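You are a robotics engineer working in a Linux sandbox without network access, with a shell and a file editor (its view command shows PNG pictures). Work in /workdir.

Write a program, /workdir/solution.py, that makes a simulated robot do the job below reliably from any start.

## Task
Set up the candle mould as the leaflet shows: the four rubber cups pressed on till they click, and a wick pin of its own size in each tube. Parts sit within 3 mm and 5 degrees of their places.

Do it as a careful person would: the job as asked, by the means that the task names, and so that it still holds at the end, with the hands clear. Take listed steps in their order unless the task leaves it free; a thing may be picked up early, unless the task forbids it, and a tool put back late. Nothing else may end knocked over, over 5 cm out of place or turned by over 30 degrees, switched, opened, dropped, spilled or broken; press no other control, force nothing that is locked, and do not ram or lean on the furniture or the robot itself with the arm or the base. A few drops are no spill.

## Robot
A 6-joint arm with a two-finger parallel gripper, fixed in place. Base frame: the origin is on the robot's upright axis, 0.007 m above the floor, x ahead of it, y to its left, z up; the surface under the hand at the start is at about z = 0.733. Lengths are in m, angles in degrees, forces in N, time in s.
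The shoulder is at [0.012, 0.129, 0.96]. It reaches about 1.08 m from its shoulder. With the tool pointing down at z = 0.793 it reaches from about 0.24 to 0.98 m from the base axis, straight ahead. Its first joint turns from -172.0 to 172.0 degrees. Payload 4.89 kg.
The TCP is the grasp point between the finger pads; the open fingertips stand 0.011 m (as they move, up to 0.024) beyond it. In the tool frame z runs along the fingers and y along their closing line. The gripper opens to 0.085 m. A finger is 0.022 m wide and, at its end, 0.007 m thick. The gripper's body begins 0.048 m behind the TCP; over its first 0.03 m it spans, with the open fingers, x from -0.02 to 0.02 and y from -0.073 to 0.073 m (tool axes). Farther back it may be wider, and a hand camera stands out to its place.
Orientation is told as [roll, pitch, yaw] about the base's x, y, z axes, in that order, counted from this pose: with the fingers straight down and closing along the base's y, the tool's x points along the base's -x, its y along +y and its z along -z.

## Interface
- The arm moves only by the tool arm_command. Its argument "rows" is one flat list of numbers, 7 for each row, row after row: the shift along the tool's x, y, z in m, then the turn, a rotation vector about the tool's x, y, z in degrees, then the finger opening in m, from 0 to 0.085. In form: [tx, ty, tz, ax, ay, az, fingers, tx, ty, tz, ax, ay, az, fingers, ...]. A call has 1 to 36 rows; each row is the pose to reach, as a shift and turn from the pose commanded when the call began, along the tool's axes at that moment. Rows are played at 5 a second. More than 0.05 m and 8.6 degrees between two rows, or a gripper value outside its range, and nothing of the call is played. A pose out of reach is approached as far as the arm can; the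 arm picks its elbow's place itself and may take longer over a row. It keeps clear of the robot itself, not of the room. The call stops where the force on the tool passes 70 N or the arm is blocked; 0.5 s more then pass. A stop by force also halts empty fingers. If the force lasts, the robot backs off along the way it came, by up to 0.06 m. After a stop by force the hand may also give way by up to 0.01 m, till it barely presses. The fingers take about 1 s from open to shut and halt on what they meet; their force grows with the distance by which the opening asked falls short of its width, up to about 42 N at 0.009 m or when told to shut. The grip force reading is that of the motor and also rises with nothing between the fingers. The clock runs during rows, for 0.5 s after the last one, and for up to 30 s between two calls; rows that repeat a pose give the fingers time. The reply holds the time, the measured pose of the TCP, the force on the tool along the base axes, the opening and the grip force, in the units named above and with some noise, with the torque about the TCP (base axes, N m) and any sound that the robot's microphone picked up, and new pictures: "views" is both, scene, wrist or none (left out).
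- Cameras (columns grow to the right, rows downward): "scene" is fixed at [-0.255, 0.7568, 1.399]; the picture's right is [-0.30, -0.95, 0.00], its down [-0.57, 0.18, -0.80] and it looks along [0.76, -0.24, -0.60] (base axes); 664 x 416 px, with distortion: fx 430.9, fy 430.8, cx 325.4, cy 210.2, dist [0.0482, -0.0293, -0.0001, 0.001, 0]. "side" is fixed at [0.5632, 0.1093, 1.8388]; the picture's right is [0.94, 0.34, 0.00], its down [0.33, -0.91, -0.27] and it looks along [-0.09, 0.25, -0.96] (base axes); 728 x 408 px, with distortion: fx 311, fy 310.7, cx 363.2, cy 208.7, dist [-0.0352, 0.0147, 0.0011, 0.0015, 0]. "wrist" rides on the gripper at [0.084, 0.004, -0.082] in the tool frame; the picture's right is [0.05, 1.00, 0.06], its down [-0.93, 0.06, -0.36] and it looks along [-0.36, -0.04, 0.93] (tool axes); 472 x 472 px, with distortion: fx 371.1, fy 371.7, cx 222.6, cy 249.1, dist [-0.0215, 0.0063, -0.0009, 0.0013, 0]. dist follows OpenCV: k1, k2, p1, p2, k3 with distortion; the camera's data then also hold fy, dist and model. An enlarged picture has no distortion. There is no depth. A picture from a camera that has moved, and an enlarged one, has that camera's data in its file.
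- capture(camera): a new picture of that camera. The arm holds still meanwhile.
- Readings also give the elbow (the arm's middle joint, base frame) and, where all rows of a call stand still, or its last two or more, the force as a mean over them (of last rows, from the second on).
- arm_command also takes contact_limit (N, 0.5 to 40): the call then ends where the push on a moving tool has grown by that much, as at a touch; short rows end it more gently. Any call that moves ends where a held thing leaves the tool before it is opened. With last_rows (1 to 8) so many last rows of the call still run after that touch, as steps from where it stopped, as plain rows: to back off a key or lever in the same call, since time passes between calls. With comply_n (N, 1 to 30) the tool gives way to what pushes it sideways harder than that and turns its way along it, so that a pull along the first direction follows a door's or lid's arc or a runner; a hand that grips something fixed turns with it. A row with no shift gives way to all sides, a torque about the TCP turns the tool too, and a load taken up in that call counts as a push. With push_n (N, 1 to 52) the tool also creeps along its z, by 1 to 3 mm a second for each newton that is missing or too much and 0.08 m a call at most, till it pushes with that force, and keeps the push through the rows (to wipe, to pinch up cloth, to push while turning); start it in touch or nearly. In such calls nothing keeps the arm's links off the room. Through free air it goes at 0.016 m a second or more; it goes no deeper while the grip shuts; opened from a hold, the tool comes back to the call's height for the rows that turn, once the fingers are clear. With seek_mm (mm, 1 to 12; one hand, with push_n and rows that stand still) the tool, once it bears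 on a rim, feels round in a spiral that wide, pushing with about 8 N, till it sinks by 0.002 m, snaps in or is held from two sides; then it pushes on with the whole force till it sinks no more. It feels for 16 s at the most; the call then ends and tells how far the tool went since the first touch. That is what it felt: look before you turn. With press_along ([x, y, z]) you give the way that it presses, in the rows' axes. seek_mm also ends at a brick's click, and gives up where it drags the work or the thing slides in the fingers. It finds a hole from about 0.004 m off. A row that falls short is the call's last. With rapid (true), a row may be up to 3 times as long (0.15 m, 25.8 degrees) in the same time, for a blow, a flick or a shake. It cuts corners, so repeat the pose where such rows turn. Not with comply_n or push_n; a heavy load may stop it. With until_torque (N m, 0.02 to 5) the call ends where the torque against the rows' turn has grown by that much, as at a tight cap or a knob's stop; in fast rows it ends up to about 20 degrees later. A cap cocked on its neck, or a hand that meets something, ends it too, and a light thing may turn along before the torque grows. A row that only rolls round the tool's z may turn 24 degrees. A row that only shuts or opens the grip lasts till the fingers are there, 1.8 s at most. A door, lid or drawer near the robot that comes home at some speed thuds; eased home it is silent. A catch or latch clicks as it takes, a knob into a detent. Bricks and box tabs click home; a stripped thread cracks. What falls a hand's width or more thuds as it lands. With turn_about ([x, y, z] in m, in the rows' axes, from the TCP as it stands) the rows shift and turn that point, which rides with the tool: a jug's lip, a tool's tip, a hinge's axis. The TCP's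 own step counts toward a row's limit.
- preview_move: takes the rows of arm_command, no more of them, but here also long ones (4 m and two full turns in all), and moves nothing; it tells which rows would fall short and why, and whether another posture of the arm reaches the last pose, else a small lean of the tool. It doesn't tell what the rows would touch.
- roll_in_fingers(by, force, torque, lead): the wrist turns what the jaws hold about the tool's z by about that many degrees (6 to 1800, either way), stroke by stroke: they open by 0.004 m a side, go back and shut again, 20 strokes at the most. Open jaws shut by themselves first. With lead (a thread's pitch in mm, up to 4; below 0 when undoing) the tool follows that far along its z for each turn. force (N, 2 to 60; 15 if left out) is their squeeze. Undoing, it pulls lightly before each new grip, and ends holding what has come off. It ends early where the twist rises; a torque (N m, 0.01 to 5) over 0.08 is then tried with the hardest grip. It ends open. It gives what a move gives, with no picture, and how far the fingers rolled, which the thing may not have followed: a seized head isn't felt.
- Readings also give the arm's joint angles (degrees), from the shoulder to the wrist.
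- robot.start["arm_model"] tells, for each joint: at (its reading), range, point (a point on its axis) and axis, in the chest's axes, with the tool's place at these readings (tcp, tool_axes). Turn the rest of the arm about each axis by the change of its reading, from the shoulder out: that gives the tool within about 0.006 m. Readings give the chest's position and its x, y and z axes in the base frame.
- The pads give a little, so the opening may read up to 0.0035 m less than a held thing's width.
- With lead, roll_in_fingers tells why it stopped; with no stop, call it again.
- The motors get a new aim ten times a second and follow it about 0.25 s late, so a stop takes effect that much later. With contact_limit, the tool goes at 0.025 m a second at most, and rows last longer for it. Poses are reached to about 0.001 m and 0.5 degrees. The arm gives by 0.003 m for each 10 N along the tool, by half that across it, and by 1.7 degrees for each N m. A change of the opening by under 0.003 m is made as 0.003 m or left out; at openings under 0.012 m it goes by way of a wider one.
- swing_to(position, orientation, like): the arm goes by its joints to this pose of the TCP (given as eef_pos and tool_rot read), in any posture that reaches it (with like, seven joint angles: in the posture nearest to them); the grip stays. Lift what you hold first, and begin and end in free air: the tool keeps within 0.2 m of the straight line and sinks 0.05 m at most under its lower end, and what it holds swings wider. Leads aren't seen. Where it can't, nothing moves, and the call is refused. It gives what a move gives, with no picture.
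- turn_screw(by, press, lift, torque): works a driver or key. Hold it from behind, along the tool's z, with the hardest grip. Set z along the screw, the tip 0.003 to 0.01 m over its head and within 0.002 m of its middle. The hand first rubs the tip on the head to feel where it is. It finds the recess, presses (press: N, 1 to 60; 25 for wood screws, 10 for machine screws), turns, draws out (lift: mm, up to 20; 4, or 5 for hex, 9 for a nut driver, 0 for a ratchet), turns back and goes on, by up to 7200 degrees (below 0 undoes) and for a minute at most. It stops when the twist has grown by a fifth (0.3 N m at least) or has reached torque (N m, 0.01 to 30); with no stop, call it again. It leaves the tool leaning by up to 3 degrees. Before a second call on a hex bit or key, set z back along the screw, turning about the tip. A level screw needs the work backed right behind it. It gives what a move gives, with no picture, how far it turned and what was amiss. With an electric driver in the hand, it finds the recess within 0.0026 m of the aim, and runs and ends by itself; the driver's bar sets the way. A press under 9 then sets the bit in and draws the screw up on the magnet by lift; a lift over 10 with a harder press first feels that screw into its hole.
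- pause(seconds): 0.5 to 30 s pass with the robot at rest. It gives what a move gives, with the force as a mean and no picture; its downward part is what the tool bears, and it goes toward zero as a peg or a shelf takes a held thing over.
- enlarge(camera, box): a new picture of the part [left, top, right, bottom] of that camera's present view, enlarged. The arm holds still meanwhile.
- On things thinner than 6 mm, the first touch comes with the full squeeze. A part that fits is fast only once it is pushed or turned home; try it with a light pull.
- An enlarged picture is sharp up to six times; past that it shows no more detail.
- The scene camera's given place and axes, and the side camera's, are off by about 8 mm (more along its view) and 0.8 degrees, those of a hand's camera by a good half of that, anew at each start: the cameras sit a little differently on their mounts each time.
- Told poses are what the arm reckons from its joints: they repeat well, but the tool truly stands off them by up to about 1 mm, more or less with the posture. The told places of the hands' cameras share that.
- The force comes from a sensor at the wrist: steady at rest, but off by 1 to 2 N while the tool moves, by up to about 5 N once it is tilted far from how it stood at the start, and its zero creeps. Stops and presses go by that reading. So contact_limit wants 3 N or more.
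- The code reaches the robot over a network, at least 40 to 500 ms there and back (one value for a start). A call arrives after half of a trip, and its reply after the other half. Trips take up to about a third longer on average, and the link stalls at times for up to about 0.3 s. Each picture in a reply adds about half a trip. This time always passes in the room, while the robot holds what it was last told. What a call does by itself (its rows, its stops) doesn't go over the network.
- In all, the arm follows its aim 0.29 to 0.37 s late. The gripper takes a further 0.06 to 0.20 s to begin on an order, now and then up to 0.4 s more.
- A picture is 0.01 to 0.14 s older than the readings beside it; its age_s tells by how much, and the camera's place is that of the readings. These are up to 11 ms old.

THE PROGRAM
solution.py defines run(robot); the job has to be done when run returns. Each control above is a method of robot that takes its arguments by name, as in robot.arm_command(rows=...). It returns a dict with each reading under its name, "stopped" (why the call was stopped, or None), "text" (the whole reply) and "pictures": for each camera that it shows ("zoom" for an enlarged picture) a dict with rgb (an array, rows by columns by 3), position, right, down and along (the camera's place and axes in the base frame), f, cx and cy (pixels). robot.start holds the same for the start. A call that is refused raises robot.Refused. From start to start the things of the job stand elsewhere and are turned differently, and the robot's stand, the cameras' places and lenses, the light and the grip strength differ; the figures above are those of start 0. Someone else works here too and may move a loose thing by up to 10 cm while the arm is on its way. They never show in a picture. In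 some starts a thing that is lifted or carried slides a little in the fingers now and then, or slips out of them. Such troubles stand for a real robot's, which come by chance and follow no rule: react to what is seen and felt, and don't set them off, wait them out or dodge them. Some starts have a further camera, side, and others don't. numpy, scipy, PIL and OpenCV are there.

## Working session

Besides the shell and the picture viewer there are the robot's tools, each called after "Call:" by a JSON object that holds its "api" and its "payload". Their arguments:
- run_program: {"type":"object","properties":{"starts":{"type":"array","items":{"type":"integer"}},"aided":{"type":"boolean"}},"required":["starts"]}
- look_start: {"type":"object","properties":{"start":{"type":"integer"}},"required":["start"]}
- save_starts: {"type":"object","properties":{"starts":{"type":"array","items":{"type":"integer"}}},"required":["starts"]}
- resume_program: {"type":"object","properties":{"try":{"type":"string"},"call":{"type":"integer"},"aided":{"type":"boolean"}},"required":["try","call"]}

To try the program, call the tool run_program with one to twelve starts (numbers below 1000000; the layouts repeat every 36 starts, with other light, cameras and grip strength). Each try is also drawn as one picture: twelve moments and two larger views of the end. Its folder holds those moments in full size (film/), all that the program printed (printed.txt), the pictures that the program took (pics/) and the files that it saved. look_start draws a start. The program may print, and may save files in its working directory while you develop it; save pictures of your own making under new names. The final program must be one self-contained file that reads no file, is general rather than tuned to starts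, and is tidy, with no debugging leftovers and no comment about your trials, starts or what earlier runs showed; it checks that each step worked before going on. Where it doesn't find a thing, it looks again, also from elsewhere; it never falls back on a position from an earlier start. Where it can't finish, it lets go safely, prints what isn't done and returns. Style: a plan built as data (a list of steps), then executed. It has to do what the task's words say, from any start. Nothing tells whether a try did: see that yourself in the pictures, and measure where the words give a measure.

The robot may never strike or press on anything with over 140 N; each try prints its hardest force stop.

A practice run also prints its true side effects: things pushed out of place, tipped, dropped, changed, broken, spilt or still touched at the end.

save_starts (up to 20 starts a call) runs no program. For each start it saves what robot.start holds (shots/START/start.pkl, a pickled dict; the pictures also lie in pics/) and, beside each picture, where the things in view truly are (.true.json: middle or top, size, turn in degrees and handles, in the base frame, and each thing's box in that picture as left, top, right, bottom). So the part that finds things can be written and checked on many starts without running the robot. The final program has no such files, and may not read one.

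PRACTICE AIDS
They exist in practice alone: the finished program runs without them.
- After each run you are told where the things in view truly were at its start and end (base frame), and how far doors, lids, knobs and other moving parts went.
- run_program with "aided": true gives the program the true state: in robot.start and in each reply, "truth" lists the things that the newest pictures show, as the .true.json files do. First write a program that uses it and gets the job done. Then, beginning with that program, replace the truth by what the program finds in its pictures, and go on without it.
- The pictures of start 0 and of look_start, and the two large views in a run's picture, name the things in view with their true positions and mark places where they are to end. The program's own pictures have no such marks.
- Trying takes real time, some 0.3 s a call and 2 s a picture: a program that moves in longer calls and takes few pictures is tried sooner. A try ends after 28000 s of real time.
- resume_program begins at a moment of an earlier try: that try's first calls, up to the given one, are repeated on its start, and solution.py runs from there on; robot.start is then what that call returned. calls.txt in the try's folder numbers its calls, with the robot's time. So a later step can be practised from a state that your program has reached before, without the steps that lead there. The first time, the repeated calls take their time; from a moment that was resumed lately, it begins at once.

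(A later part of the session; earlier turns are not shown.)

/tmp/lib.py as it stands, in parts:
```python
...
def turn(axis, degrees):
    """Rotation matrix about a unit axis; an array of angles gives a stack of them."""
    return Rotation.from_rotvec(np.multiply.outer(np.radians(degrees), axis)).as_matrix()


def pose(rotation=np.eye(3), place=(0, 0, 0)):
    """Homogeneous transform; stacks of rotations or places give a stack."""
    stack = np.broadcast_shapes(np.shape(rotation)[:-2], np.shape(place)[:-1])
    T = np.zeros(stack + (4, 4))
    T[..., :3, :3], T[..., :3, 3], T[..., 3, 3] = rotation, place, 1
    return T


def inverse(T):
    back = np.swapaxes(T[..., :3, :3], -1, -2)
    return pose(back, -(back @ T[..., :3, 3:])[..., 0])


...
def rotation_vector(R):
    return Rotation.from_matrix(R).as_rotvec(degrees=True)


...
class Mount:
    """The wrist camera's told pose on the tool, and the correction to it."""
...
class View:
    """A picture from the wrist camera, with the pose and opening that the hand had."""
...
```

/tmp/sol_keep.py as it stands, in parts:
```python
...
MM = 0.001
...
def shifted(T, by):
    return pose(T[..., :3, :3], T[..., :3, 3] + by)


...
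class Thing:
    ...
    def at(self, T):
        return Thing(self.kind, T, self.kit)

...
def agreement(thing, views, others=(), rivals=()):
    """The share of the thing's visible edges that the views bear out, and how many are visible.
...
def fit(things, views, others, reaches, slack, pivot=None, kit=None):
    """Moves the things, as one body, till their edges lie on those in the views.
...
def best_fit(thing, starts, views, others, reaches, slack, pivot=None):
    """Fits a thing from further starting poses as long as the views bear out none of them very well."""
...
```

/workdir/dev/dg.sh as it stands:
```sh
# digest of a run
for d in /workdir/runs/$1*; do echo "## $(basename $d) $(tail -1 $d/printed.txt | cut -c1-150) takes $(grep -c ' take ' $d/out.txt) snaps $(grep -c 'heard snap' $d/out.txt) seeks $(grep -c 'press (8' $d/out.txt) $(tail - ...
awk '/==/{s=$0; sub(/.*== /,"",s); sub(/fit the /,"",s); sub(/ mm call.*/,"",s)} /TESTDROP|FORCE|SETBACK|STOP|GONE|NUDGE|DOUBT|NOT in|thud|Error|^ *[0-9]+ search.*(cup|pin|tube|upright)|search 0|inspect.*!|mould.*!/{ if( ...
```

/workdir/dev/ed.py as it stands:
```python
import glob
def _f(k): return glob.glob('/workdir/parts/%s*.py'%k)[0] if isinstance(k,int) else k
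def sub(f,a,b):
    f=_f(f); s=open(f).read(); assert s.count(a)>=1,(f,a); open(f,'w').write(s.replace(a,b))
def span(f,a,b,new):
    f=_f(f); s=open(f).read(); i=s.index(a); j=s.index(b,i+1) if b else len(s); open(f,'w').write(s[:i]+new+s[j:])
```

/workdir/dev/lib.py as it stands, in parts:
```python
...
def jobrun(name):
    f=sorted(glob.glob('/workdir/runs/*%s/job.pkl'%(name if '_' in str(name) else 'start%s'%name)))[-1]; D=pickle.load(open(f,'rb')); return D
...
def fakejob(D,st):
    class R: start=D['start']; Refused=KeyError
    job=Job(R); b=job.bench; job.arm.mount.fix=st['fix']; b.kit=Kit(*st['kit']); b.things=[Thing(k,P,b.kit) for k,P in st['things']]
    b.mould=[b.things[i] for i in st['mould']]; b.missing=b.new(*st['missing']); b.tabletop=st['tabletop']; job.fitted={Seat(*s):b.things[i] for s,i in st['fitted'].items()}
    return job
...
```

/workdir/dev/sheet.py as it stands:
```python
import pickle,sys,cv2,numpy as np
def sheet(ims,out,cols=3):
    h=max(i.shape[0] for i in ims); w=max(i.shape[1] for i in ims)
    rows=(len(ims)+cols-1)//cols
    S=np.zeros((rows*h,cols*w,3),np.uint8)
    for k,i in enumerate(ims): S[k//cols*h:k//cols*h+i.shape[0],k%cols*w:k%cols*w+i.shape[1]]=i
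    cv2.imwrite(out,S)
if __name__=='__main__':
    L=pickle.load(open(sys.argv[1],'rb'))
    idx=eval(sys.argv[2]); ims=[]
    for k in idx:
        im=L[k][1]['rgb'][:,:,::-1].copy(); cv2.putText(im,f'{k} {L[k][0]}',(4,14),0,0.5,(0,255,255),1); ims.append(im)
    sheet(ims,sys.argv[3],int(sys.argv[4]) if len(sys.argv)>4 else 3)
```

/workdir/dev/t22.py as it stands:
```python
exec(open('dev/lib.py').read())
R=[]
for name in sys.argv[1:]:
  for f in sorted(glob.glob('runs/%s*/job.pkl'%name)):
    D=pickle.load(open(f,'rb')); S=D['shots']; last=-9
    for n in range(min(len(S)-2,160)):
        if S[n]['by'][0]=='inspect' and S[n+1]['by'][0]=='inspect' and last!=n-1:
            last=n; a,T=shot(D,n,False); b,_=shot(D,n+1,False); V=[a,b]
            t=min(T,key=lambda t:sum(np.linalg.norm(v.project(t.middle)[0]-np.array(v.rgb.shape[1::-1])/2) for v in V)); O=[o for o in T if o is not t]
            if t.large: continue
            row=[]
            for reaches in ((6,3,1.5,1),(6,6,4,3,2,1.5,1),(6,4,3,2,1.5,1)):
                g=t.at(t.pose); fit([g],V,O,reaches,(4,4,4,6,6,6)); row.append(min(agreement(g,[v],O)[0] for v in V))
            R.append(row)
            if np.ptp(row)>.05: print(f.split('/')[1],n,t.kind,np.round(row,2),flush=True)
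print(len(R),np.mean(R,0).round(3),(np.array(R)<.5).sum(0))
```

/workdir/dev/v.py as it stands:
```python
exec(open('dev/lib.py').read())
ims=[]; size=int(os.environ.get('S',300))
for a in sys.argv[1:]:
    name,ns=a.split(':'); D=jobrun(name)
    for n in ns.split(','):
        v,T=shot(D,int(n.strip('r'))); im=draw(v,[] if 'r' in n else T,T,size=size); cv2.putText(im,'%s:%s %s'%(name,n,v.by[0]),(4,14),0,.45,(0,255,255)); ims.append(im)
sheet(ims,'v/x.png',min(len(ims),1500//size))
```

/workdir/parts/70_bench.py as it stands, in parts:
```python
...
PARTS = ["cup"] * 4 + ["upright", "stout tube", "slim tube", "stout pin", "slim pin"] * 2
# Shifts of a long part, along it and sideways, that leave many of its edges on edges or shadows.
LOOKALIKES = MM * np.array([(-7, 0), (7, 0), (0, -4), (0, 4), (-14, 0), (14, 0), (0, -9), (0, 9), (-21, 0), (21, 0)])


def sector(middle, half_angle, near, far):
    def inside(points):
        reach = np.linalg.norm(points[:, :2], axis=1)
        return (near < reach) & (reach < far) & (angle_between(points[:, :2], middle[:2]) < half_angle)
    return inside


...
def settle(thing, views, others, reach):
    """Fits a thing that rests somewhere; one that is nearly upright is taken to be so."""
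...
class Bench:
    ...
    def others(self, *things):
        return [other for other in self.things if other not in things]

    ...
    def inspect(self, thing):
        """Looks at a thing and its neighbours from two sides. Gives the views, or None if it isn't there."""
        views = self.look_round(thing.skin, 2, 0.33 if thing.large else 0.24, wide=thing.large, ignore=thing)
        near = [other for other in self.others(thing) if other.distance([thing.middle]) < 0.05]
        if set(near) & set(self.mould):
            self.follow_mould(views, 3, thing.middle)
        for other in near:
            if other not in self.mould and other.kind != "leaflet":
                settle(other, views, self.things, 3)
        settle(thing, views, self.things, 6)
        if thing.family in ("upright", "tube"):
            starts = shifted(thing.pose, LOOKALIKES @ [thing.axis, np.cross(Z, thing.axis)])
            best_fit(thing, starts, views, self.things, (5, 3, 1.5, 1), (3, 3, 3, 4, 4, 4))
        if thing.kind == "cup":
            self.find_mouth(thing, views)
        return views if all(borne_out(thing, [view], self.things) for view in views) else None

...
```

```bash
cd /workdir && cat > /tmp/e4.py <<'EOF'
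exec(open('dev/ed.py').read())
span(70,'# Shifts of a long part','\n\n\ndef sector','''# Shifts of a long part (along it, sideways, up) that leave many of its edges on edges or shadows.
LOOKALIKES = MM * np.array([(0, 0, 0)] + [sign * np.array(shift) for shift in (
    (7, 0, 0), (0, 3, 0), (0, 0, 4), (14, 0, 0), (0, 8, 0), (21, 0, 0)) for sign in (-1, 1)])''')
span(70,'LOOKALIKES = MM','\n\n\ndef sector','''LOOKALIKES = MM * np.vstack([0 * X, *(np.outer((-1, 1), by) for by in (7 * X, 3 * Y, 4 * Z, 14 * X, 8 * Y, 21 * X))])''')
sub(70,'''        if thing.family in ("upright", "tube"):
            starts = shifted(thing.pose, LOOKALIKES @ [thing.axis, np.cross(Z, thing.axis)])
            best_fit(thing, starts, views, self.things, (5, 3, 1.5, 1), (3, 3, 3, 4, 4, 4))
''','''        if thing.family in ("upright", "tube", "pin"):
            starts = shifted(thing.pose, LOOKALIKES @ [thing.axis, np.cross(Z, thing.axis), Z])
            best_fit(thing, starts, views, self.things, (5, 3, 2, 1.5, 1), (3, 3, 3, 5, 5, 5))
''')
s=open('dev/t22.py').read()
s=s.replace('''            for reaches in ((6,3,1.5,1),(6,6,4,3,2,1.5,1),(6,4,3,2,1.5,1)):
                g=t.at(t.pose); fit([g],V,O,reaches,(4,4,4,6,6,6)); row.append(min(agreement(g,[v],O)[0] for v in V))
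''','''            if t.kind=='cup': continue
            settle(t,V,T,6); row.append(min(agreement(t,[v],O)[0] for v in V))
            for reaches in ((5,3,2,1.5,1),(3,2,1.5,1)):
                g=t.at(t.pose); best_fit(g,shifted(g.pose,LOOKALIKES@[g.axis,np.cross(Z,g.axis),Z]),V,O,reaches,(3,3,3,5,5,5)); row.append(min(agreement(g,[v],O)[0] for v in V))
''').replace('if np.ptp(row)>.05:','if np.ptp(row)>.05 or min(row)<.5:').replace('np.round(row,2),','np.round(row,2),((g.middle-t.middle)/MM).round(1),')
open('dev/t23.py','w').write(s)
EOF
python /tmp/e4.py; timeout 570 python dev/t23.py 024 025 027
```

```text
024_start70 92 slim tube [0.39 0.43 0.57] [-1.5 -0.8  0.1]
024_start70 97 slim tube [0.56 0.56 0.64] [-1.1  0.5  1.6]
024_start70 104 slim tube [0.14 0.73 0.73] [1.8 7.8 4.8]
025_start76 104 slim tube [0.33 0.59 0.59] [-0.8 -0.6  3.7]
025_start77 85 slim tube [0.57 0.63 0.64] [-0.2 -0.5  0.9]
025_start77 90 slim tube [0.54 0.62 0.62] [-0.9 -0.1  1.1]
027_start79 90 slim tube [0.55 0.73 0.72] [-0.9 -0.4  1. ]
027_start79 102 slim tube [0.47 0.66 0.72] [-1.  -1.1  2.4]
027_start79 107 slim tube [0.5  0.65 0.65] [-0.7 -0.2  1. ]
027_start79 143 slim pin [0.3  0.48 0.54] [  0.9   0.7 -15.2]
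027_start82 144 slim pin [0.41 0.8  0.49] [-0.1 -0.5 -4.1]
285 [0.734 0.742 0.742] [7 2 1]
```

```bash
cd /workdir && python - <<'EOF'
exec(open('dev/ed.py').read())
sub(70,'("upright", "tube", "pin"):','("upright", "tube"):')
sub(70,'(5, 3, 2, 1.5, 1), (3, 3, 3, 5, 5, 5))','(3.5, 2, 1.5, 1), (3, 3, 3, 5, 5, 5))')
EOF
cat parts/*.py dev/debug.py > solution.py; awk 'length>120 {print FILENAME": "FNR": "length}' parts/*.py; timeout 200 python dev/t18.py 1
```

```text
1 26s clear slim tube 9.9/h5/14>10/o10/to86;
```

Call:
{"api": "run_program", "payload": {"starts": [83,84,85,86]}}

```text
start 83: the program ran to its end; ended at 1232 s after 687 calls; force stops 0; side effects: none; picture: runs/028_start83/film.png
truly, at the start (base frame, m): candle mould base middle [0.61, 0.534, 0.75], turned 51.0 degrees; oak upright middle [0.195, 0.733, 0.794], turned 141.0 degrees; oak upright middle [0.296, 0.651, 0.794], turned 141.0 degrees; holed rail middle [0.291, 0.749, 0.755], turned -39.0 degrees; slim pewter tube middle [0.695, 0.402, 0.795], turned 67.0 degrees; slim wick pin middle [0.575, 0.3, 0.749], turned 110.0 degrees; stout pewter tube middle [0.728, 0.136, 0.787], turned -169.0 degrees; stout wick pin middle [0.817, 0.085, 0.746], turned -8.0 degrees; stout pewter tube middle [0.925, 0.295, 0.787], turned 162.0 degrees; stout wick pin middle [0.898, 0.166, 0.746], turned 13.0 degrees; slim pewter tube middle [0.603, 0.25, 0.747], turned -131.0 degrees; slim wick pin middle [0.633, 0.261, 0.749], turned -46.0 degrees; rubber cup middle [0.155, 0.675, 0.75], turned -73.0 degrees; rubber cup middle [0.3, 0.602, 0.75], turned 114.0 degrees; rubber cup middle [0.262, 0.581, 0.75], turned 81.0 degrees; rubber cup middle [0.343, 0.563, 0.742], turned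 -26.0 degrees
truly, at the end (base frame, m): candle mould base middle [0.61, 0.534, 0.75], turned 51.0 degrees; oak upright middle [0.683, 0.622, 0.797], turned 141.0 degrees; oak upright middle [0.538, 0.446, 0.797], turned -39.0 degrees; holed rail middle [0.61, 0.534, 0.836], turned 51.0 degrees; slim pewter tube middle [0.563, 0.476, 0.808], turned 135.0 degrees; slim wick pin middle [0.658, 0.593, 0.851], turned 61.0 degrees; stout pewter tube middle [0.593, 0.513, 0.808], turned 150.0 degrees; stout wick pin middle [0.594, 0.513, 0.851], turned 10.0 degrees; stout pewter tube middle [0.627, 0.555, 0.808], turned 21.0 degrees; stout wick pin middle [0.627, 0.555, 0.851], turned 16.0 degrees; slim pewter tube middle [0.657, 0.593, 0.808], turned 115.0 degrees; slim wick pin middle [0.562, 0.475, 0.851], turned -76.0 degrees; rubber cup middle [0.658, 0.592, 0.754], turned 87.0 degrees; rubber cup middle [0.593, 0.513, 0.754], turned 113.0 degrees; rubber cup middle [0.628, 0.555, 0.754], turned -51.0 degrees; rubber cup middle [0.562, 0.475, 0.754], turned -79.0 degrees
The candle mould is set up.

start 84: the program ran to its end; ended at 1478 s after 730 calls; force stops 0; side effects: none; picture: runs/028_start84/film.png
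truly, at the start (base frame, m): candle mould base middle [0.646, 0.454, 0.764], turned 35.0 degrees; oak upright middle [0.361, 0.759, 0.81], turned 129.0 degrees; oak upright middle [0.448, 0.652, 0.81], turned 129.0 degrees; holed rail middle [0.464, 0.754, 0.77], turned -51.0 degrees; slim pewter tube middle [0.764, 0.282, 0.769], turned -149.0 degrees; slim wick pin middle [0.632, 0.254, 0.763], turned 64.0 degrees; stout pewter tube middle [0.995, 0.079, 0.804], turned 61.0 degrees; stout wick pin middle [0.736, 0.047, 0.76], turned 122.0 degrees; stout pewter tube middle [0.79, 0.006, 0.804], turned -40.0 degrees; stout wick pin middle [0.724, 0.098, 0.76], turned -172.0 degrees; slim pewter tube middle [0.612, 0.233, 0.761], turned -88.0 degrees; slim wick pin middle [0.702, 0.185, 0.763], turned -171.0 degrees; rubber cup middle [0.323, 0.803, 0.764], turned -135.0 degrees; rubber cup middle [0.333, 0.66, 0.764], turned 86.0 degrees; rubber cup middle [0.398, 0.648, 0.764], turned -131.0 degrees; rubber cup middle [0.426, 0.706, 0.764], turned -125.0 degrees
truly, at the end (base frame, m): candle mould base middle [0.646, 0.455, 0.764], turned 35.0 degrees; oak upright middle [0.745, 0.523, 0.814], turned 125.0 degrees; oak upright middle [0.548, 0.385, 0.814], turned 125.0 degrees; holed rail middle [0.647, 0.454, 0.855], turned -145.0 degrees; slim pewter tube middle [0.712, 0.5, 0.825], turned -59.0 degrees; slim wick pin middle [0.583, 0.408, 0.871], turned -101.0 degrees; stout pewter tube middle [0.67, 0.471, 0.825], turned -112.0 degrees; stout wick pin middle [0.623, 0.437, 0.871], turned 60.0 degrees; stout pewter tube middle [0.623, 0.438, 0.825], turned 145.0 degrees; stout wick pin middle [0.67, 0.47, 0.871], turned 103.0 degrees; slim pewter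 tube middle [0.582, 0.408, 0.825], turned -179.0 degrees; slim wick pin middle [0.713, 0.499, 0.871], turned 24.0 degrees; rubber cup middle [0.67, 0.471, 0.768], turned 140.0 degrees; rubber cup middle [0.623, 0.438, 0.768], turned 22.0 degrees; rubber cup middle [0.581, 0.409, 0.768], turned 49.0 degrees; rubber cup middle [0.712, 0.5, 0.768], turned 169.0 degrees
The candle mould is set up.

start 85: the program ran to its end; ended at 2839 s after 1334 calls; force stops 0; side effects: none; picture: runs/028_start85/film.png
truly, at the start (base frame, m): candle mould base middle [0.564, 0.454, 0.755], turned 135.0 degrees; oak upright middle [0.303, 0.756, 0.801], turned 136.0 degrees; oak upright middle [0.401, 0.662, 0.801], turned 135.0 degrees; holed rail middle [0.405, 0.764, 0.761], turned -44.0 degrees; slim pewter tube middle [0.731, 0.345, 0.76], turned 38.0 degrees; slim wick pin middle [0.794, 0.273, 0.763], turned 12.0 degrees; stout pewter tube middle [0.759, 0.137, 0.795], turned 46.0 degrees; stout wick pin middle [1.028, 0.262, 0.751], turned -63.0 degrees; stout pewter tube middle [0.949, 0.131, 0.795], turned -63.0 degrees; stout wick pin middle [0.884, 0.204, 0.759], turned 10.0 degrees; slim pewter tube middle [0.677, 0.201, 0.752], turned -72.0 degrees; slim wick pin middle [0.726, 0.191, 0.755], turned -38.0 degrees; rubber cup middle [0.187, 0.676, 0.748], turned 134.0 degrees; rubber cup middle [0.27, 0.659, 0.755], turned 134.0 degrees; rubber cup middle [0.422, 0.548, 0.748], turned -13.0 degrees; rubber cup middle [0.412, 0.595, 0.755], turned 55.0 degrees
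truly, at the end (base frame, m): candle mould base middle [0.564, 0.454, 0.755], turned 135.0 degrees; oak upright middle [0.48, 0.538, 0.805], turned -135.0 degrees; oak upright middle [0.649, 0.371, 0.805], turned 45.0 degrees; holed rail middle [0.564, 0.454, 0.845], turned -45.0 degrees; slim pewter tube middle [0.731, 0.345, 0.76], turned 38.0 degrees; slim wick pin middle [0.794, 0.273, 0.763], turned 12.0 degrees; stout pewter tube middle [0.668, 0.105, 0.755], turned -82.0 degrees; stout wick pin middle [1.028, 0.262, 0.751], turned -63.0 degrees; stout pewter tube middle [0.585, 0.435, 0.816], turned -120.0 degrees; stout wick pin middle [0.884, 0.204, 0.759], turned 10.0 degrees; slim pewter tube middle [0.678, 0.195, 0.752], turned -83.0 degrees; slim wick pin middle [0.724, 0.192, 0.755], turned -38.0 degrees; rubber cup middle [0.544, 0.474, 0.759], turned 164.0 degrees; rubber cup middle [0.508, 0.51, 0.759], turned 47.0 degrees; rubber cup middle [0.62, 0.399, 0.759], turned 140.0 degrees; rubber cup middle [0.584, 0.434, 0.759], turned -65.0 degrees
Stopped, as no stout tube was found. Not done: fit the stout tube at +29 mm; fit the slim tube at -81 mm; fit the slim tube at +81 mm; fit the stout pin at -29 mm; fit the stout pin at +29 mm; fit the slim pin at -81 mm; fit the slim pin at +81 mm; check the finished mould.

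start 86: the program ran to its end; ended at 1098 s after 573 calls; force stops 0; side effects: none; picture: runs/028_start86/film.png
truly, at the start (base frame, m): candle mould base middle [0.688, -0.002, 0.746], turned 3.0 degrees; oak upright middle [0.624, 0.416, 0.793], turned 91.0 degrees; oak upright middle [0.627, 0.277, 0.793], turned 91.0 degrees; holed rail middle [0.703, 0.348, 0.752], turned -89.0 degrees; slim pewter tube middle [0.522, -0.19, 0.743], turned 173.0 degrees; slim wick pin middle [0.625, -0.167, 0.75], turned -165.0 degrees; stout pewter tube middle [0.731, -0.48, 0.786], turned 109.0 degrees; stout wick pin middle [0.631, -0.343, 0.754], turned 10.0 degrees; stout pewter tube middle [0.517, -0.424, 0.786], turned -96.0 degrees; stout wick pin middle [0.759, -0.375, 0.742], turned 152.0 degrees; slim pewter tube middle [0.488, -0.245, 0.743], turned -161.0 degrees; slim wick pin middle [0.665, -0.117, 0.742], turned 92.0 degrees; rubber cup middle [0.723, 0.545, 0.738], turned -144.0 degrees; rubber cup middle [0.524, 0.397, 0.746], turned -77.0 degrees; rubber cup middle [0.59, 0.367, 0.746], turned 17.0 degrees; rubber cup middle [0.543, 0.249, 0.746], turned -47.0 degrees
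truly, at the end (base frame, m): candle mould base middle [0.688, -0.002, 0.746], turned 3.0 degrees; oak upright middle [0.567, -0.009, 0.797], turned -87.0 degrees; oak upright middle [0.809, 0.005, 0.797], turned 93.0 degrees; holed rail middle [0.688, -0.002, 0.837], turned -177.0 degrees; slim pewter tube middle [0.768, 0.003, 0.808], turned -125.0 degrees; slim wick pin middle [0.607, -0.006, 0.854], turned 97.0 degrees; stout pewter tube middle [0.718, 0.0, 0.808], turned 139.0 degrees; stout wick pin middle [0.718, 0.0, 0.854], turned 23.0 degrees; stout pewter tube middle [0.659, -0.004, 0.808], turned 87.0 degrees; stout wick pin middle [0.658, -0.004, 0.854], turned -49.0 degrees; slim pewter tube middle [0.607, -0.006, 0.808], turned -11.0 degrees; slim wick pin middle [0.768, 0.004, 0.854], turned -78.0 degrees; rubber cup middle [0.717, 0.0, 0.75], turned -64.0 degrees; rubber cup middle [0.608, -0.006, 0.75], turned -37.0 degrees; rubber cup middle [0.768, 0.003, 0.75], turned 26.0 degrees; rubber cup middle [0.659, -0.003, 0.75], turned -26.0 degrees
The candle mould is set up.
```

```bash
cd /workdir && bash dev/dg.sh 028 20; rm -f runs/*/pics/*
```

```text
## 028_start83 The candle mould is set up. takes 21 snaps 4 seeks 3 1231 END fmax 6.0 cpu 177 mem 654
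  -- cup at -29
 221   STOP row 5: the held thing left the tool
  -- rail at +0
 483   STOP row 10: the held thing left the tool
 486 SETBACK the rail didn't get to its place  call 272
 536   STOP row 8: the held thing left the tool
 539 SETBACK the rail didn't get to its place  call 308
 555   GONE leaflet[0.597 0.914 0.868]/60 0.21/324
 574 NUDGE rail[0.435 0.691 0.749]/21 call 336
 598 inspect rail[0.435 0.69 0.75]/20 [0.3 -0.3 1.1] v82:0.07/452! 
  -- slim pin at -81
1044   heard thud
1044   STOP row 16: the held thing left the tool
1048 SETBACK the slim pin didn't get to its place  call 578
1065 search 1/1 4s v146-148 slim pin[0.454 0.495 0.751]/111:1.07
## 028_start84 The candle mould is set up. takes 28 snaps 4 seeks 5 1477 END fmax 2.7 cpu 146 mem 633
  -- find the base and the parts call 0
  73 search 14/14 34s v0-13 slim tube[0.765 0.282 0.768]/87:0.44
  -- slim pin at -81
1024   NOT in place slim pin -81 [-0.5 0 2.9][0 0 0]  
1071   NOT in place slim pin -81 [-0.4 0.6 2.6][0 0 0]  
1099   NOT in place slim pin -81 [2.5 -0.6 2.5][0 0 0]  
1138   NOT in place slim pin -81 [1.9 -2.1 3.2][0 0 0]  
1184   NOT in place slim pin -81 [1.4 -1.4 2.4][0 0 0]  
1215   NOT in place slim pin -81 [2.2 -0.5 2.3][0 0 0]  
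1246   NOT in place slim pin -81 [2.2 0.1 2.3][0 0 0]  
1276   NOT in place slim pin -81 [1.5 0.7 2.5][0 0 0]  
1307   NOT in place slim pin -81 [2 -0.5 2.1][0 0 0]  
1338   NOT in place slim pin -81 [1.8 0.8 2.3][0 0 0]  
## 028_start85 Stopped, as no stout tube was found. Not done: fit the stout tube at +29 mm; fit the slim tube at -81 mm; fit the slim tube at +81 mm; fit the stout p takes 11 snaps 4 seeks 6 2839 END fmax 4.9 cpu 1288 mem 639
  -- cup at -81
 167   STOP row 4: the held thing left the tool
  -- cup at -29
 241   STOP row 4: the held thing left the tool
  -- cup at +29
 314   STOP row 4: the held thing left the tool
  -- upright at -122
 490 SETBACK the upright didn't go in  call 236
 513 inspect upright[0.664 0.574 0.799]/3 [-1.3 -1.4 -9.7] v57:0.31/114! 
 528 search 1/1 13s v59-61 upright[0.66 0.584 0.793]/0:1.00
  -- stout tube at -29
 728   STOP row 6: the held thing left the tool
 738 SETBACK the stout tube didn't come with the hand  call 362
 744 inspect stout tube[0.76 0.137 0.794]/0 [0.5 -0.3 -0.2] v87:0.02/221! 
 758   GONE slim tube[0.677 0.202 0.752]/87 0.22/550
 758 search 1/2 15s v89-91 slim tube[0.678 0.195 0.753]/86:1.06
 792   STOP row 6: the held thing left the tool
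 801 SETBACK the stout tube didn't come with the hand  call 396
  -- stout tube at +29
 919 search 1/1 40s v103-117 stout tube[0.518 1.053 0.783]/46:0.25
## 028_start86 The candle mould is set up. takes 18 snaps 4 seeks 2 1097 END fmax 9.1 cpu 152 mem 642
  -- rail at +0
 511   STOP row 8: the held thing left the tool
 514 SETBACK the rail didn't get to its place  call 270
  -- stout tube at +29
 662   heard thud
 662   STOP row 9: the held thing left the tool
 664 SETBACK the stout tube didn't get to its place  call 359
 682 search 1/1 8s v91-93 stout tube[0.731 -0.482 0.785]/0:1.35
  -- slim pin at +81
1064   FORCE [-0.4, 7.6, -1.0] [45.0, -48.1, 41.7] call 550
1070   FORCE [-0.4, 8.7, -1.7] [0.0, -70.0, 93.2] call 551
1078   FORCE [-0.1, 8.9, -2.0] [-0.2, -70.6, 93.3] call 558
```

```bash
cd /workdir && awk '($1>=440 && $1<=515) || ($1>=705 && $1<=1010)' runs/028_start85/out.txt | cut -c1-170
```

```text
 442   press (8,) [-0.8 -0.9 -2.5] [1.4, 3.4, 7.9] None
 444   held [-5 0.9] -3.8 w0.2/29N v55:0.63/115 
 444   mould [-0.2 0.2 0] v55:0.81/428 
 448   lower short 33.5 touch
 466   press (8,) [-1.6 -0.2 -0.6] [2.9, 1.9, 7.5] None
 468   held [0.2 0.1] -0.4 w0.2/29N v56:0.63/162 
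 468   mould [0.4 0.2 0] v56:0.81/429 
 472   lower short 33.0 touch
 489   press (8,) [-0.4 -1.1 -0.8] [2.3, 3.7, 7.7] None
 490 SETBACK the upright didn't go in  call 236
 504   lower short 16.2 touch
 513 inspect upright[0.664 0.574 0.799]/3 [-1.3 -1.4 -9.7] v57:0.31/114! 
 709 inspect rail[0.564 0.454 0.844]/0 [-0.8 -0.3 -0.6] v81:0.84/414 v82:0.77/391 
 709   in_place rail 0 [0.3 0.3 -0.6][0 0 0.3]  
 709 == fit the stout tube at -29 mm call 348
 719 inspect stout tube[0.759 0.137 0.794]/0 [-0.3 -0.2 0.4] v83:0.74/221 v84:0.74/221 
 719 take cost 0.7 hold 0 tilt 0>0 open +14 call 352
 725   lower short -0.7 
 728   STOP row 6: the held thing left the tool
 731   held [0 0] 0.0 w-5.3/0N  
 735   lower short -0.4 
 738 SETBACK the stout tube didn't come with the hand  call 362
 744 inspect stout tube[0.76 0.137 0.794]/0 [0.5 -0.3 -0.2] v87:0.02/221! 
 758   GONE slim tube[0.677 0.202 0.752]/87 0.22/550
 758 search 1/2 15s v89-91 slim tube[0.678 0.195 0.753]/86:1.06
 781 inspect stout tube[0.95 0.131 0.794]/0 [0 -0.1 0.3] v92:0.68/221 v93:0.71/222 
 781 take cost 1.0 hold 0 tilt 10>10 open +22 call 386
 789   lower short -0.5 
 792   STOP row 6: the held thing left the tool
 795   held [0 0] 0.0 w-5.3/0N  
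 798   lower short 15.2 touch
 801 SETBACK the stout tube didn't come with the hand  call 396
 808 inspect stout tube[0.949 0.13 0.794]/0 [-0.5 -0.4 0.1] v96:0.70/191 v97:0.78/201 
 808 take cost 1.0 hold 0 tilt 10>10 open +22 call 400
 824   lower short 0.2 
 829   held [0 0] -0.1 w-2.0/18N v99:0.68/140 
 842   held [0 0] -0.0 w-2.4/18N v100:0.68/131 
 842   mould [0.4 -0.6 0] v100:0.68/289 
 849   lower short 35.2 touch
 854   press (8,) [1.2 -0.3 -33.3] [0.1, 0.4, 0.4] it sank and bears again, or is held from two sides
 864   mould [-0.1 0.6 0.6] v102:0.76/907 
 864 inspect stout tube[0.585 0.435 0.816]/0 [0.8 -0.2 0.5] v101:0.81/182 v102:0.74/189 
 864   in_place stout tube -29 [-0.3 -0.8 -0.1][0 0 0]  
 864 == fit the stout tube at +29 mm call 423
 919 search 1/1 40s v103-117 stout tube[0.518 1.053 0.783]/46:0.25
 964 inspect stout tube[0.52 1.05 0.784]/49 [2.4 -3.4 1.3] v118:0.49/69 v119:0.00/0! 
 964 search 1/1 39s v103-117 stout tube[0.518 1.053 0.783]/46:0.25
```

```bash
cd /workdir && awk '($1>=395 && $1<=443)' runs/028_start85/out.txt | cut -c1-170; S=500 python dev/v.py "028_start85:89,90,91,54,55,56"
```

```text
 399 inspect upright[0.402 0.662 0.801]/0 [1.2 1.4 0.2] v50:0.77/90 v51:0.72/161 
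 399 take cost 0.1 hold 0 tilt 0>0 open +22 call 205
 405   lower short -0.4 
 410   held [0.4 0.2] 3.4 w0.2/29N v53:0.63/120 
 421   held [0.2 0.3] 0.1 w0.2/29N v54:0.66/171 
 421   mould [-0.5 -0.1 0] v54:0.82/419 
 424   lower short 36.7 touch
 442   press (8,) [-0.8 -0.9 -2.5] [1.4, 3.4, 7.9] None
```

View /workdir/v/x.png

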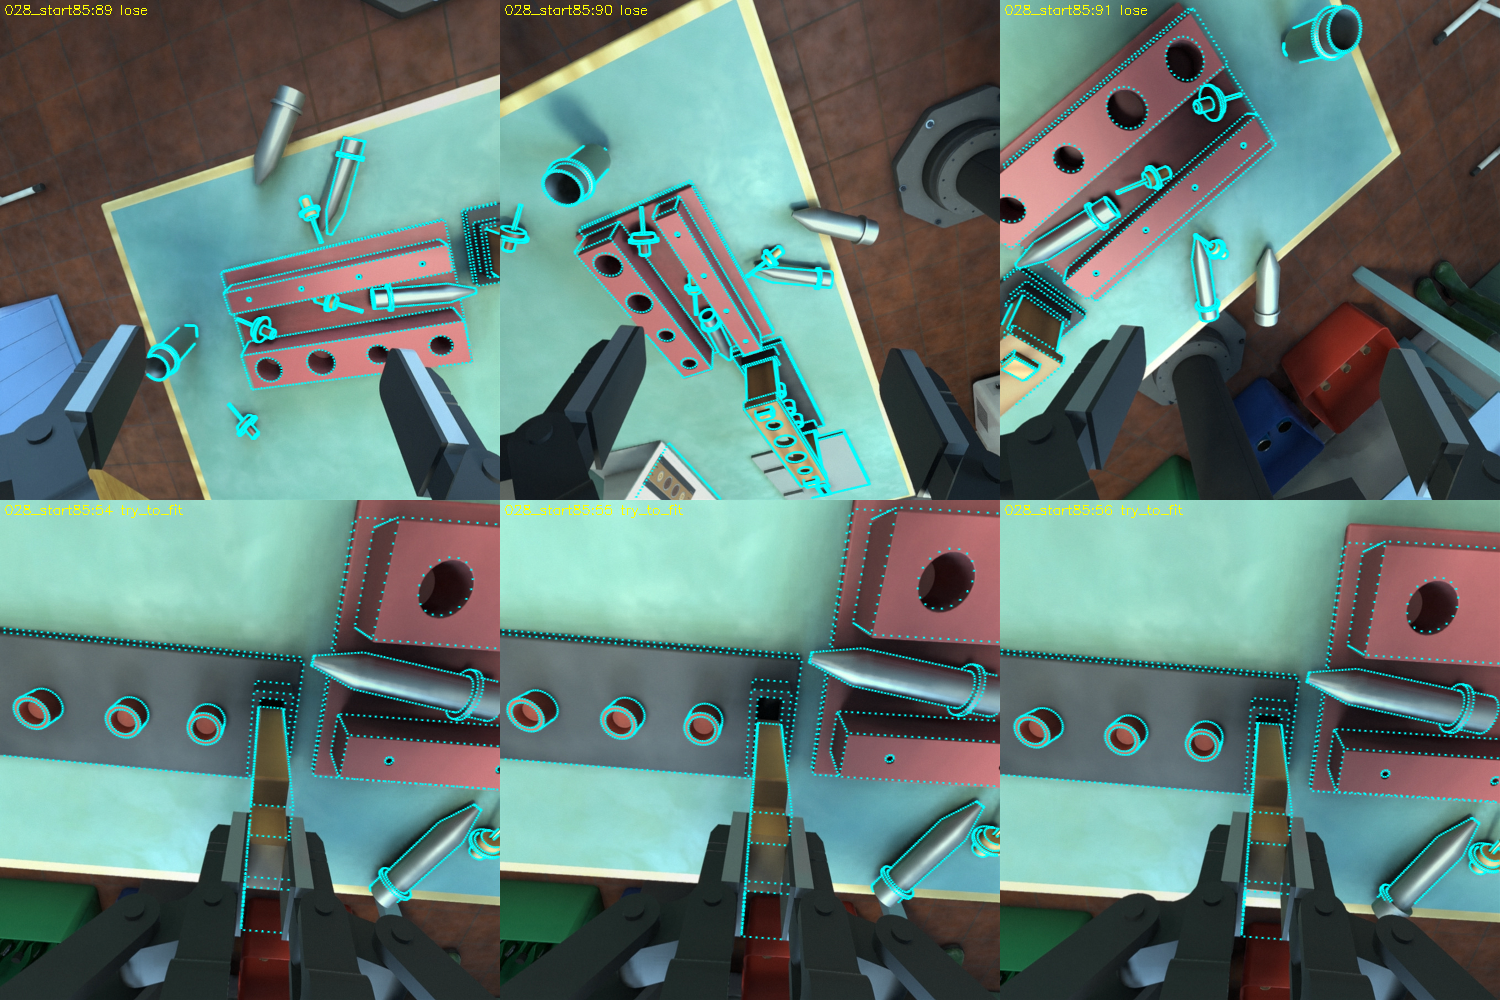

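```bash
cd /workdir && S=500 python dev/v.py "028_start85:53r,53" "028_start84:50r" && grep -n "upright" runs/028_start84/out.txt | head -3; grep -A4 "inspect upright" runs/028_start84/out.txt | head -6; cat dev/t19.py
```

```text
75: 394 == fit the upright at -122 mm call 204
76: 403 inspect upright[0.449 0.652 0.81]/0 [-0.3 0 -0.8] v52:0.74/90 v53:0.62/177 
84: 441 inspect upright[0.548 0.385 0.815]/0 [-0.1 -0.2 0.9] v57:0.81/88 v58:0.72/152 
 403 inspect upright[0.449 0.652 0.81]/0 [-0.3 0 -0.8] v52:0.74/90 v53:0.62/177 
 403 take cost 0.1 hold 0 tilt 0>0 open +22 call 208
 412   lower short -0.2 
 417   held [0 0] -0.2 w-0.0/31N v55:0.70/91 
 425   held [0.1 0.1] 0.1 w-0.0/30N v56:0.66/91 
--
exec(open('dev/lib.py').read())
N={v:k for k,v in NAMES.items()}
for name in sys.argv[1:]:
    D=jobrun(name); quiet=0; tt=0
    for n,d in enumerate(D['shots']):
        st=d['state']
        if not st or st['held'] is None or d['by'][0] in('look_round',) or d['by'][1]=='look_round': continue
        job=fakejob(D,st); b=job.bench; b.held=b.things[st['held']]; b.in_hand=P=st['in_hand'].copy()
        v=View.__new__(View); v.__dict__.update(d,rgb=cv2.imdecode(d['jpg'],1),mount=Mount(st['told'],st['fix']),_tones={})
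        job.arm.reading=dict(tool_rot=Rotation.from_matrix(v.tool[:3,:3]@FINGERS_DOWN).as_euler('xyz',degrees=True),eef_pos=v.tool[:3,3],gripper_force=20)
        t=job.held_part(); t0=t.at(t.pose); c=time.time(); r=job.see_held(v); tt=max(tt,time.time()-c)
        mvd=(apply(b.in_hand@inverse(P),Z*.016)-Z*.016)[::2]/MM; rot=rotation_vector(b.in_hand[:3,:3]@P[:3,:3].T)[1]
        tr=''; bad=False
        c=[o for o in d['truth'] or () if o['name']==N[t.kind]]
        if c:
            o=min(c,key=lambda o:np.linalg.norm(t.middle-o['centre'])); e=[(np.linalg.norm(o['centre']-u.middle)/MM,o['tilt']-angle_between(u.axis,Z)) for u in (t0,t)]
            tr='true %.0f/%.0f -> %.0f/%.0f'%(*e[0],*e[1]); bad=e[1][0]>3 or abs(e[1][1])>3
        if bad or not r or abs(rot)>1.5 or np.abs(mvd).max()>1.2: print(name,n,t.kind,r,mvd.round(1),'%.1f'%rot,'%.2f>%.2f'%tuple(agreement(u,[v],b.others(t))[0] for u in (t0,t)),tr)
        else: quiet+=1
    print(name,'quiet',quiet,'max %.1fs'%tt)
```

View /workdir/v/x.png

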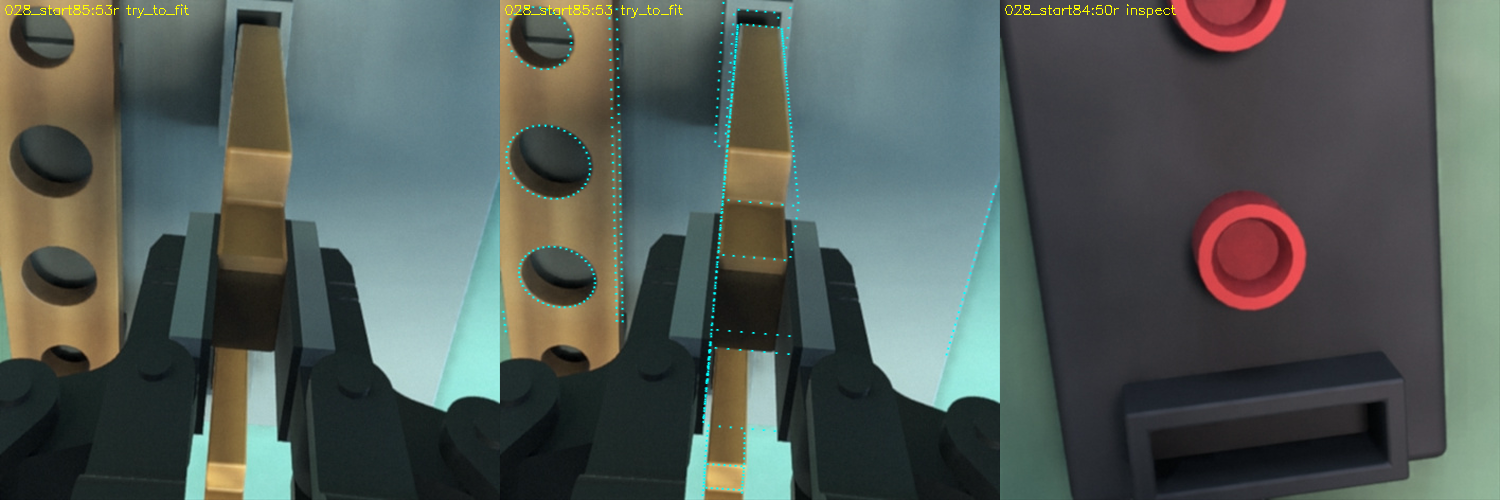

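```bash
cd /workdir && cat > dev/t24.py <<'EOF'
exec(open('dev/lib.py').read())
D=jobrun(sys.argv[1]); ns=[int(n) for n in sys.argv[2].split(',')]
P=D['shots'][ns[0]]['state']['in_hand']
for n in ns:
    d=D['shots'][n]; st=d['state']; job=fakejob(D,st); b=job.bench; t=b.things[st['held']]; O=b.others(t)
    v=View.__new__(View); v.__dict__.update(d,rgb=cv2.imdecode(d['jpg'],1),mount=Mount(st['told'],st['fix']),_tones={})
    tool=v.tool; pads=shifted(tool,tool[:3,2]*.016); R=[]; slack=3*np.array([0.2, 0.1, 0.2, 0.06, 0.6, 0.06])
    for a,x,z in product((-14,-7,0,7,14),(-12,-6,0,6),(0,6,12,18)):
        g=t.at(pads@pose(turn(Y,a),np.array([x,0,z])*MM)@inverse(pads)@tool@P); fit([g],[v],O,(5,2.5,1.5,1),slack,pads)
        S=inverse(pads)@g.pose@inverse(tool@P)@pads
        R.append((round(agreement(g,[v],O)[0],3),(a,x,z),(S[:3,3]/MM).round(1)[::2].tolist(),round(rotation_vector(S[:3,:3])[1],1)))
    print(n); [print('  ',r) for r in sorted(R,reverse=True)[:6]]
EOF
python dev/t24.py 028_start85 53,54,56
```

```text
53
   (0.731, (7, 6, 18), [1.7, 16.9], 0.9)
   (0.714, (0, 0, 18), [-0.4, 17.6], -0.1)
   (0.704, (14, 6, 18), [0.6, 17.5], 1.6)
   (0.695, (7, 0, 18), [0.8, 18.2], 6.6)
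   (0.664, (14, -6, 6), [-5.8, 6.4], 11.2)
   (0.657, (7, 0, 6), [-1.4, 4.7], 7.8)
54
   (0.72, (0, 0, 18), [-0.4, 17.3], -0.3)
   (0.717, (7, 0, 18), [-0.2, 18.2], 4.1)
   (0.673, (-7, 0, 18), [0.2, 16.5], -2.1)
   (0.671, (-7, -6, 18), [-2.9, 19.0], -2.2)
   (0.63, (7, -6, 6), [-6.3, 5.6], 7.5)
   (0.623, (7, -12, 12), [-11.2, 12.6], 9.9)
56
   (0.679, (-7, 0, 12), [-0.1, 11.5], -6.7)
   (0.669, (-7, 0, 18), [-1.5, 16.1], -6.8)
   (0.65, (7, -12, 6), [-11.4, 6.7], 8.1)
   (0.628, (7, -12, 12), [-11.4, 12.5], 6.5)
   (0.625, (0, -12, 6), [-11.0, 7.1], 3.0)
   (0.622, (-7, 0, 6), [0.8, 6.8], -6.2)
```

```bash
cd /workdir && awk '($1>=995 && $1<=1140) || ($1>=1338 && $1<=1380)' runs/028_start84/out.txt | cut -c1-150; grep -B9 "in_place slim tube -81" runs/028_start84/out.txt | head -10| cut -c1-150;  grep "place slim.*-81" runs/028_start84/out.txt | tail -2
```

```text
 997   lower short 4.5 touch
1015   press (8,) [-1 -2 -1.3] [2.3, 1.4, 7.0] None
1024   mould [-0.3 -1.2 -0.9] v131:0.62/1009 
1024 inspect slim pin[0.581 0.407 0.872]/0 [-0.8 -1.1 2] v130:0.75/130 v131:0.78/106 
1024   NOT in place slim pin -81 [-0.5 0 2.9][0 0 0]  
1024 take cost 0.6 hold 0 tilt 0>0 open +22 call 494
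1033   lower short -0.1 
1038   held [-0.1 -0.1] 0.1 w-0.1/23N v133:0.76/72 
1039   held [0.3 0.2] 0.2 w-0.1/24N v134:0.73/70 
1039   mould [0.2 1 0] v134:0.60/500 
1044   lower short 4.7 touch
1062   press (8,) [-1.9 -1 -2.1] [2.5, -0.7, 7.5] None
1071   mould [-0.4 -0.8 0.1] v136:0.61/923 
1071 inspect slim pin[0.581 0.408 0.872]/0 [-1.3 -0.4 2.7] v135:0.78/130 v136:0.67/107 
1071   NOT in place slim pin -81 [-0.4 0.6 2.6][0 0 0]  
1071 take cost 0.6 hold 0 tilt 0>0 open +14 call 513
1079   lower short -0.2 
1083   held [-0.3 -0.2] 0.0 w-0.1/24N v138:0.76/68 
1085   held [0 0] 0.1 w-0.1/24N v139:0.72/67 
1085   mould [0.6 1.3 0] v139:0.62/496 
1090   lower short 4.3 touch
1099   mould [-1.5 -0.2 0.5] v141:0.62/721 
1099 inspect slim pin[0.582 0.409 0.872]/0 [0.5 0.2 3.1] v140:0.73/119 v141:0.71/111 
1099   NOT in place slim pin -81 [2.5 -0.6 2.5][0 0 0]  
1099 take cost 0.6 hold 0 tilt 0>0 open +14 call 531
1112   lower short -0.1 
1116   held [0.1 0.1] 0.1 w-0.1/25N v143:0.69/68 
1124   held [-0.1 -0.1] 0.1 w-0.1/24N v144:0.68/78 
1124   mould [1.8 0.2 0] v144:0.63/500 
1130   lower short 4.1 touch
1138   mould [-1 1.4 -0.7] v146:0.59/916 
1138 inspect slim pin[0.582 0.409 0.872]/0 [0.4 0.2 2.5] v145:0.77/129 v146:0.77/108 
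1138   NOT in place slim pin -81 [1.9 -2.1 3.2][0 0 0]  
1138 take cost 0.6 hold 0 tilt 0>0 open +14 call 551
1338   mould [-0.6 -1.1 -0.4] v176:0.60/927 
1338 inspect slim pin[0.582 0.41 0.872]/0 [0.4 0.7 1.9] v175:0.76/129 v176:0.69/109 
1338   NOT in place slim pin -81 [1.8 0.8 2.3][0 0 0]  
1338 take cost 0.6 hold 0 tilt 0>0 open +22 call 660
1346   lower short -0.6 
1351   held [-0.2 -0.2] 0.1 w-0.1/23N v178:0.78/69 
1353   held [-0.1 0] 0.4 w-0.1/23N v179:0.70/70 
1353   mould [1.2 1.1 0] v179:0.57/500 
1358   lower short 4.6 touch
1375   press (8,) [0.6 -1.9 -1.7] [-1.1, 2.9, 6.2] None
 684 inspect slim tube[0.613 0.233 0.761]/87 [0.5 0.3 0.9] v87:0.57/172 v88:0.70/165 
 684 take cost 2.7 hold 0 tilt 37>50 open +22 call 343
 694   lower short -0.0 
 699   held [-0.2 -0.2] 0.0 w-2.0/18N v90:0.87/90 
 708   held [-0.1 -0.1] 0.1 w-2.0/18N v91:0.85/90 
 708   mould [0.1 -0.2 0] v91:0.73/496 
 714   lower short 3.3 touch
 727   mould [-0.1 0.1 -0.3] v93:0.69/1289 
 727 inspect slim tube[0.582 0.408 0.826]/0 [0.1 0.3 1.1] v92:0.78/155 v93:0.75/152 
 727   in_place slim tube -81 [0.5 -0.6 1.3][0 0 0]  
1477   in_place slim tube -81 [1.1 -0.7 1.7][0 0 0]  
1477   in_place slim pin -81 [1.3 -1.2 1.8][0 0 0]  
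```

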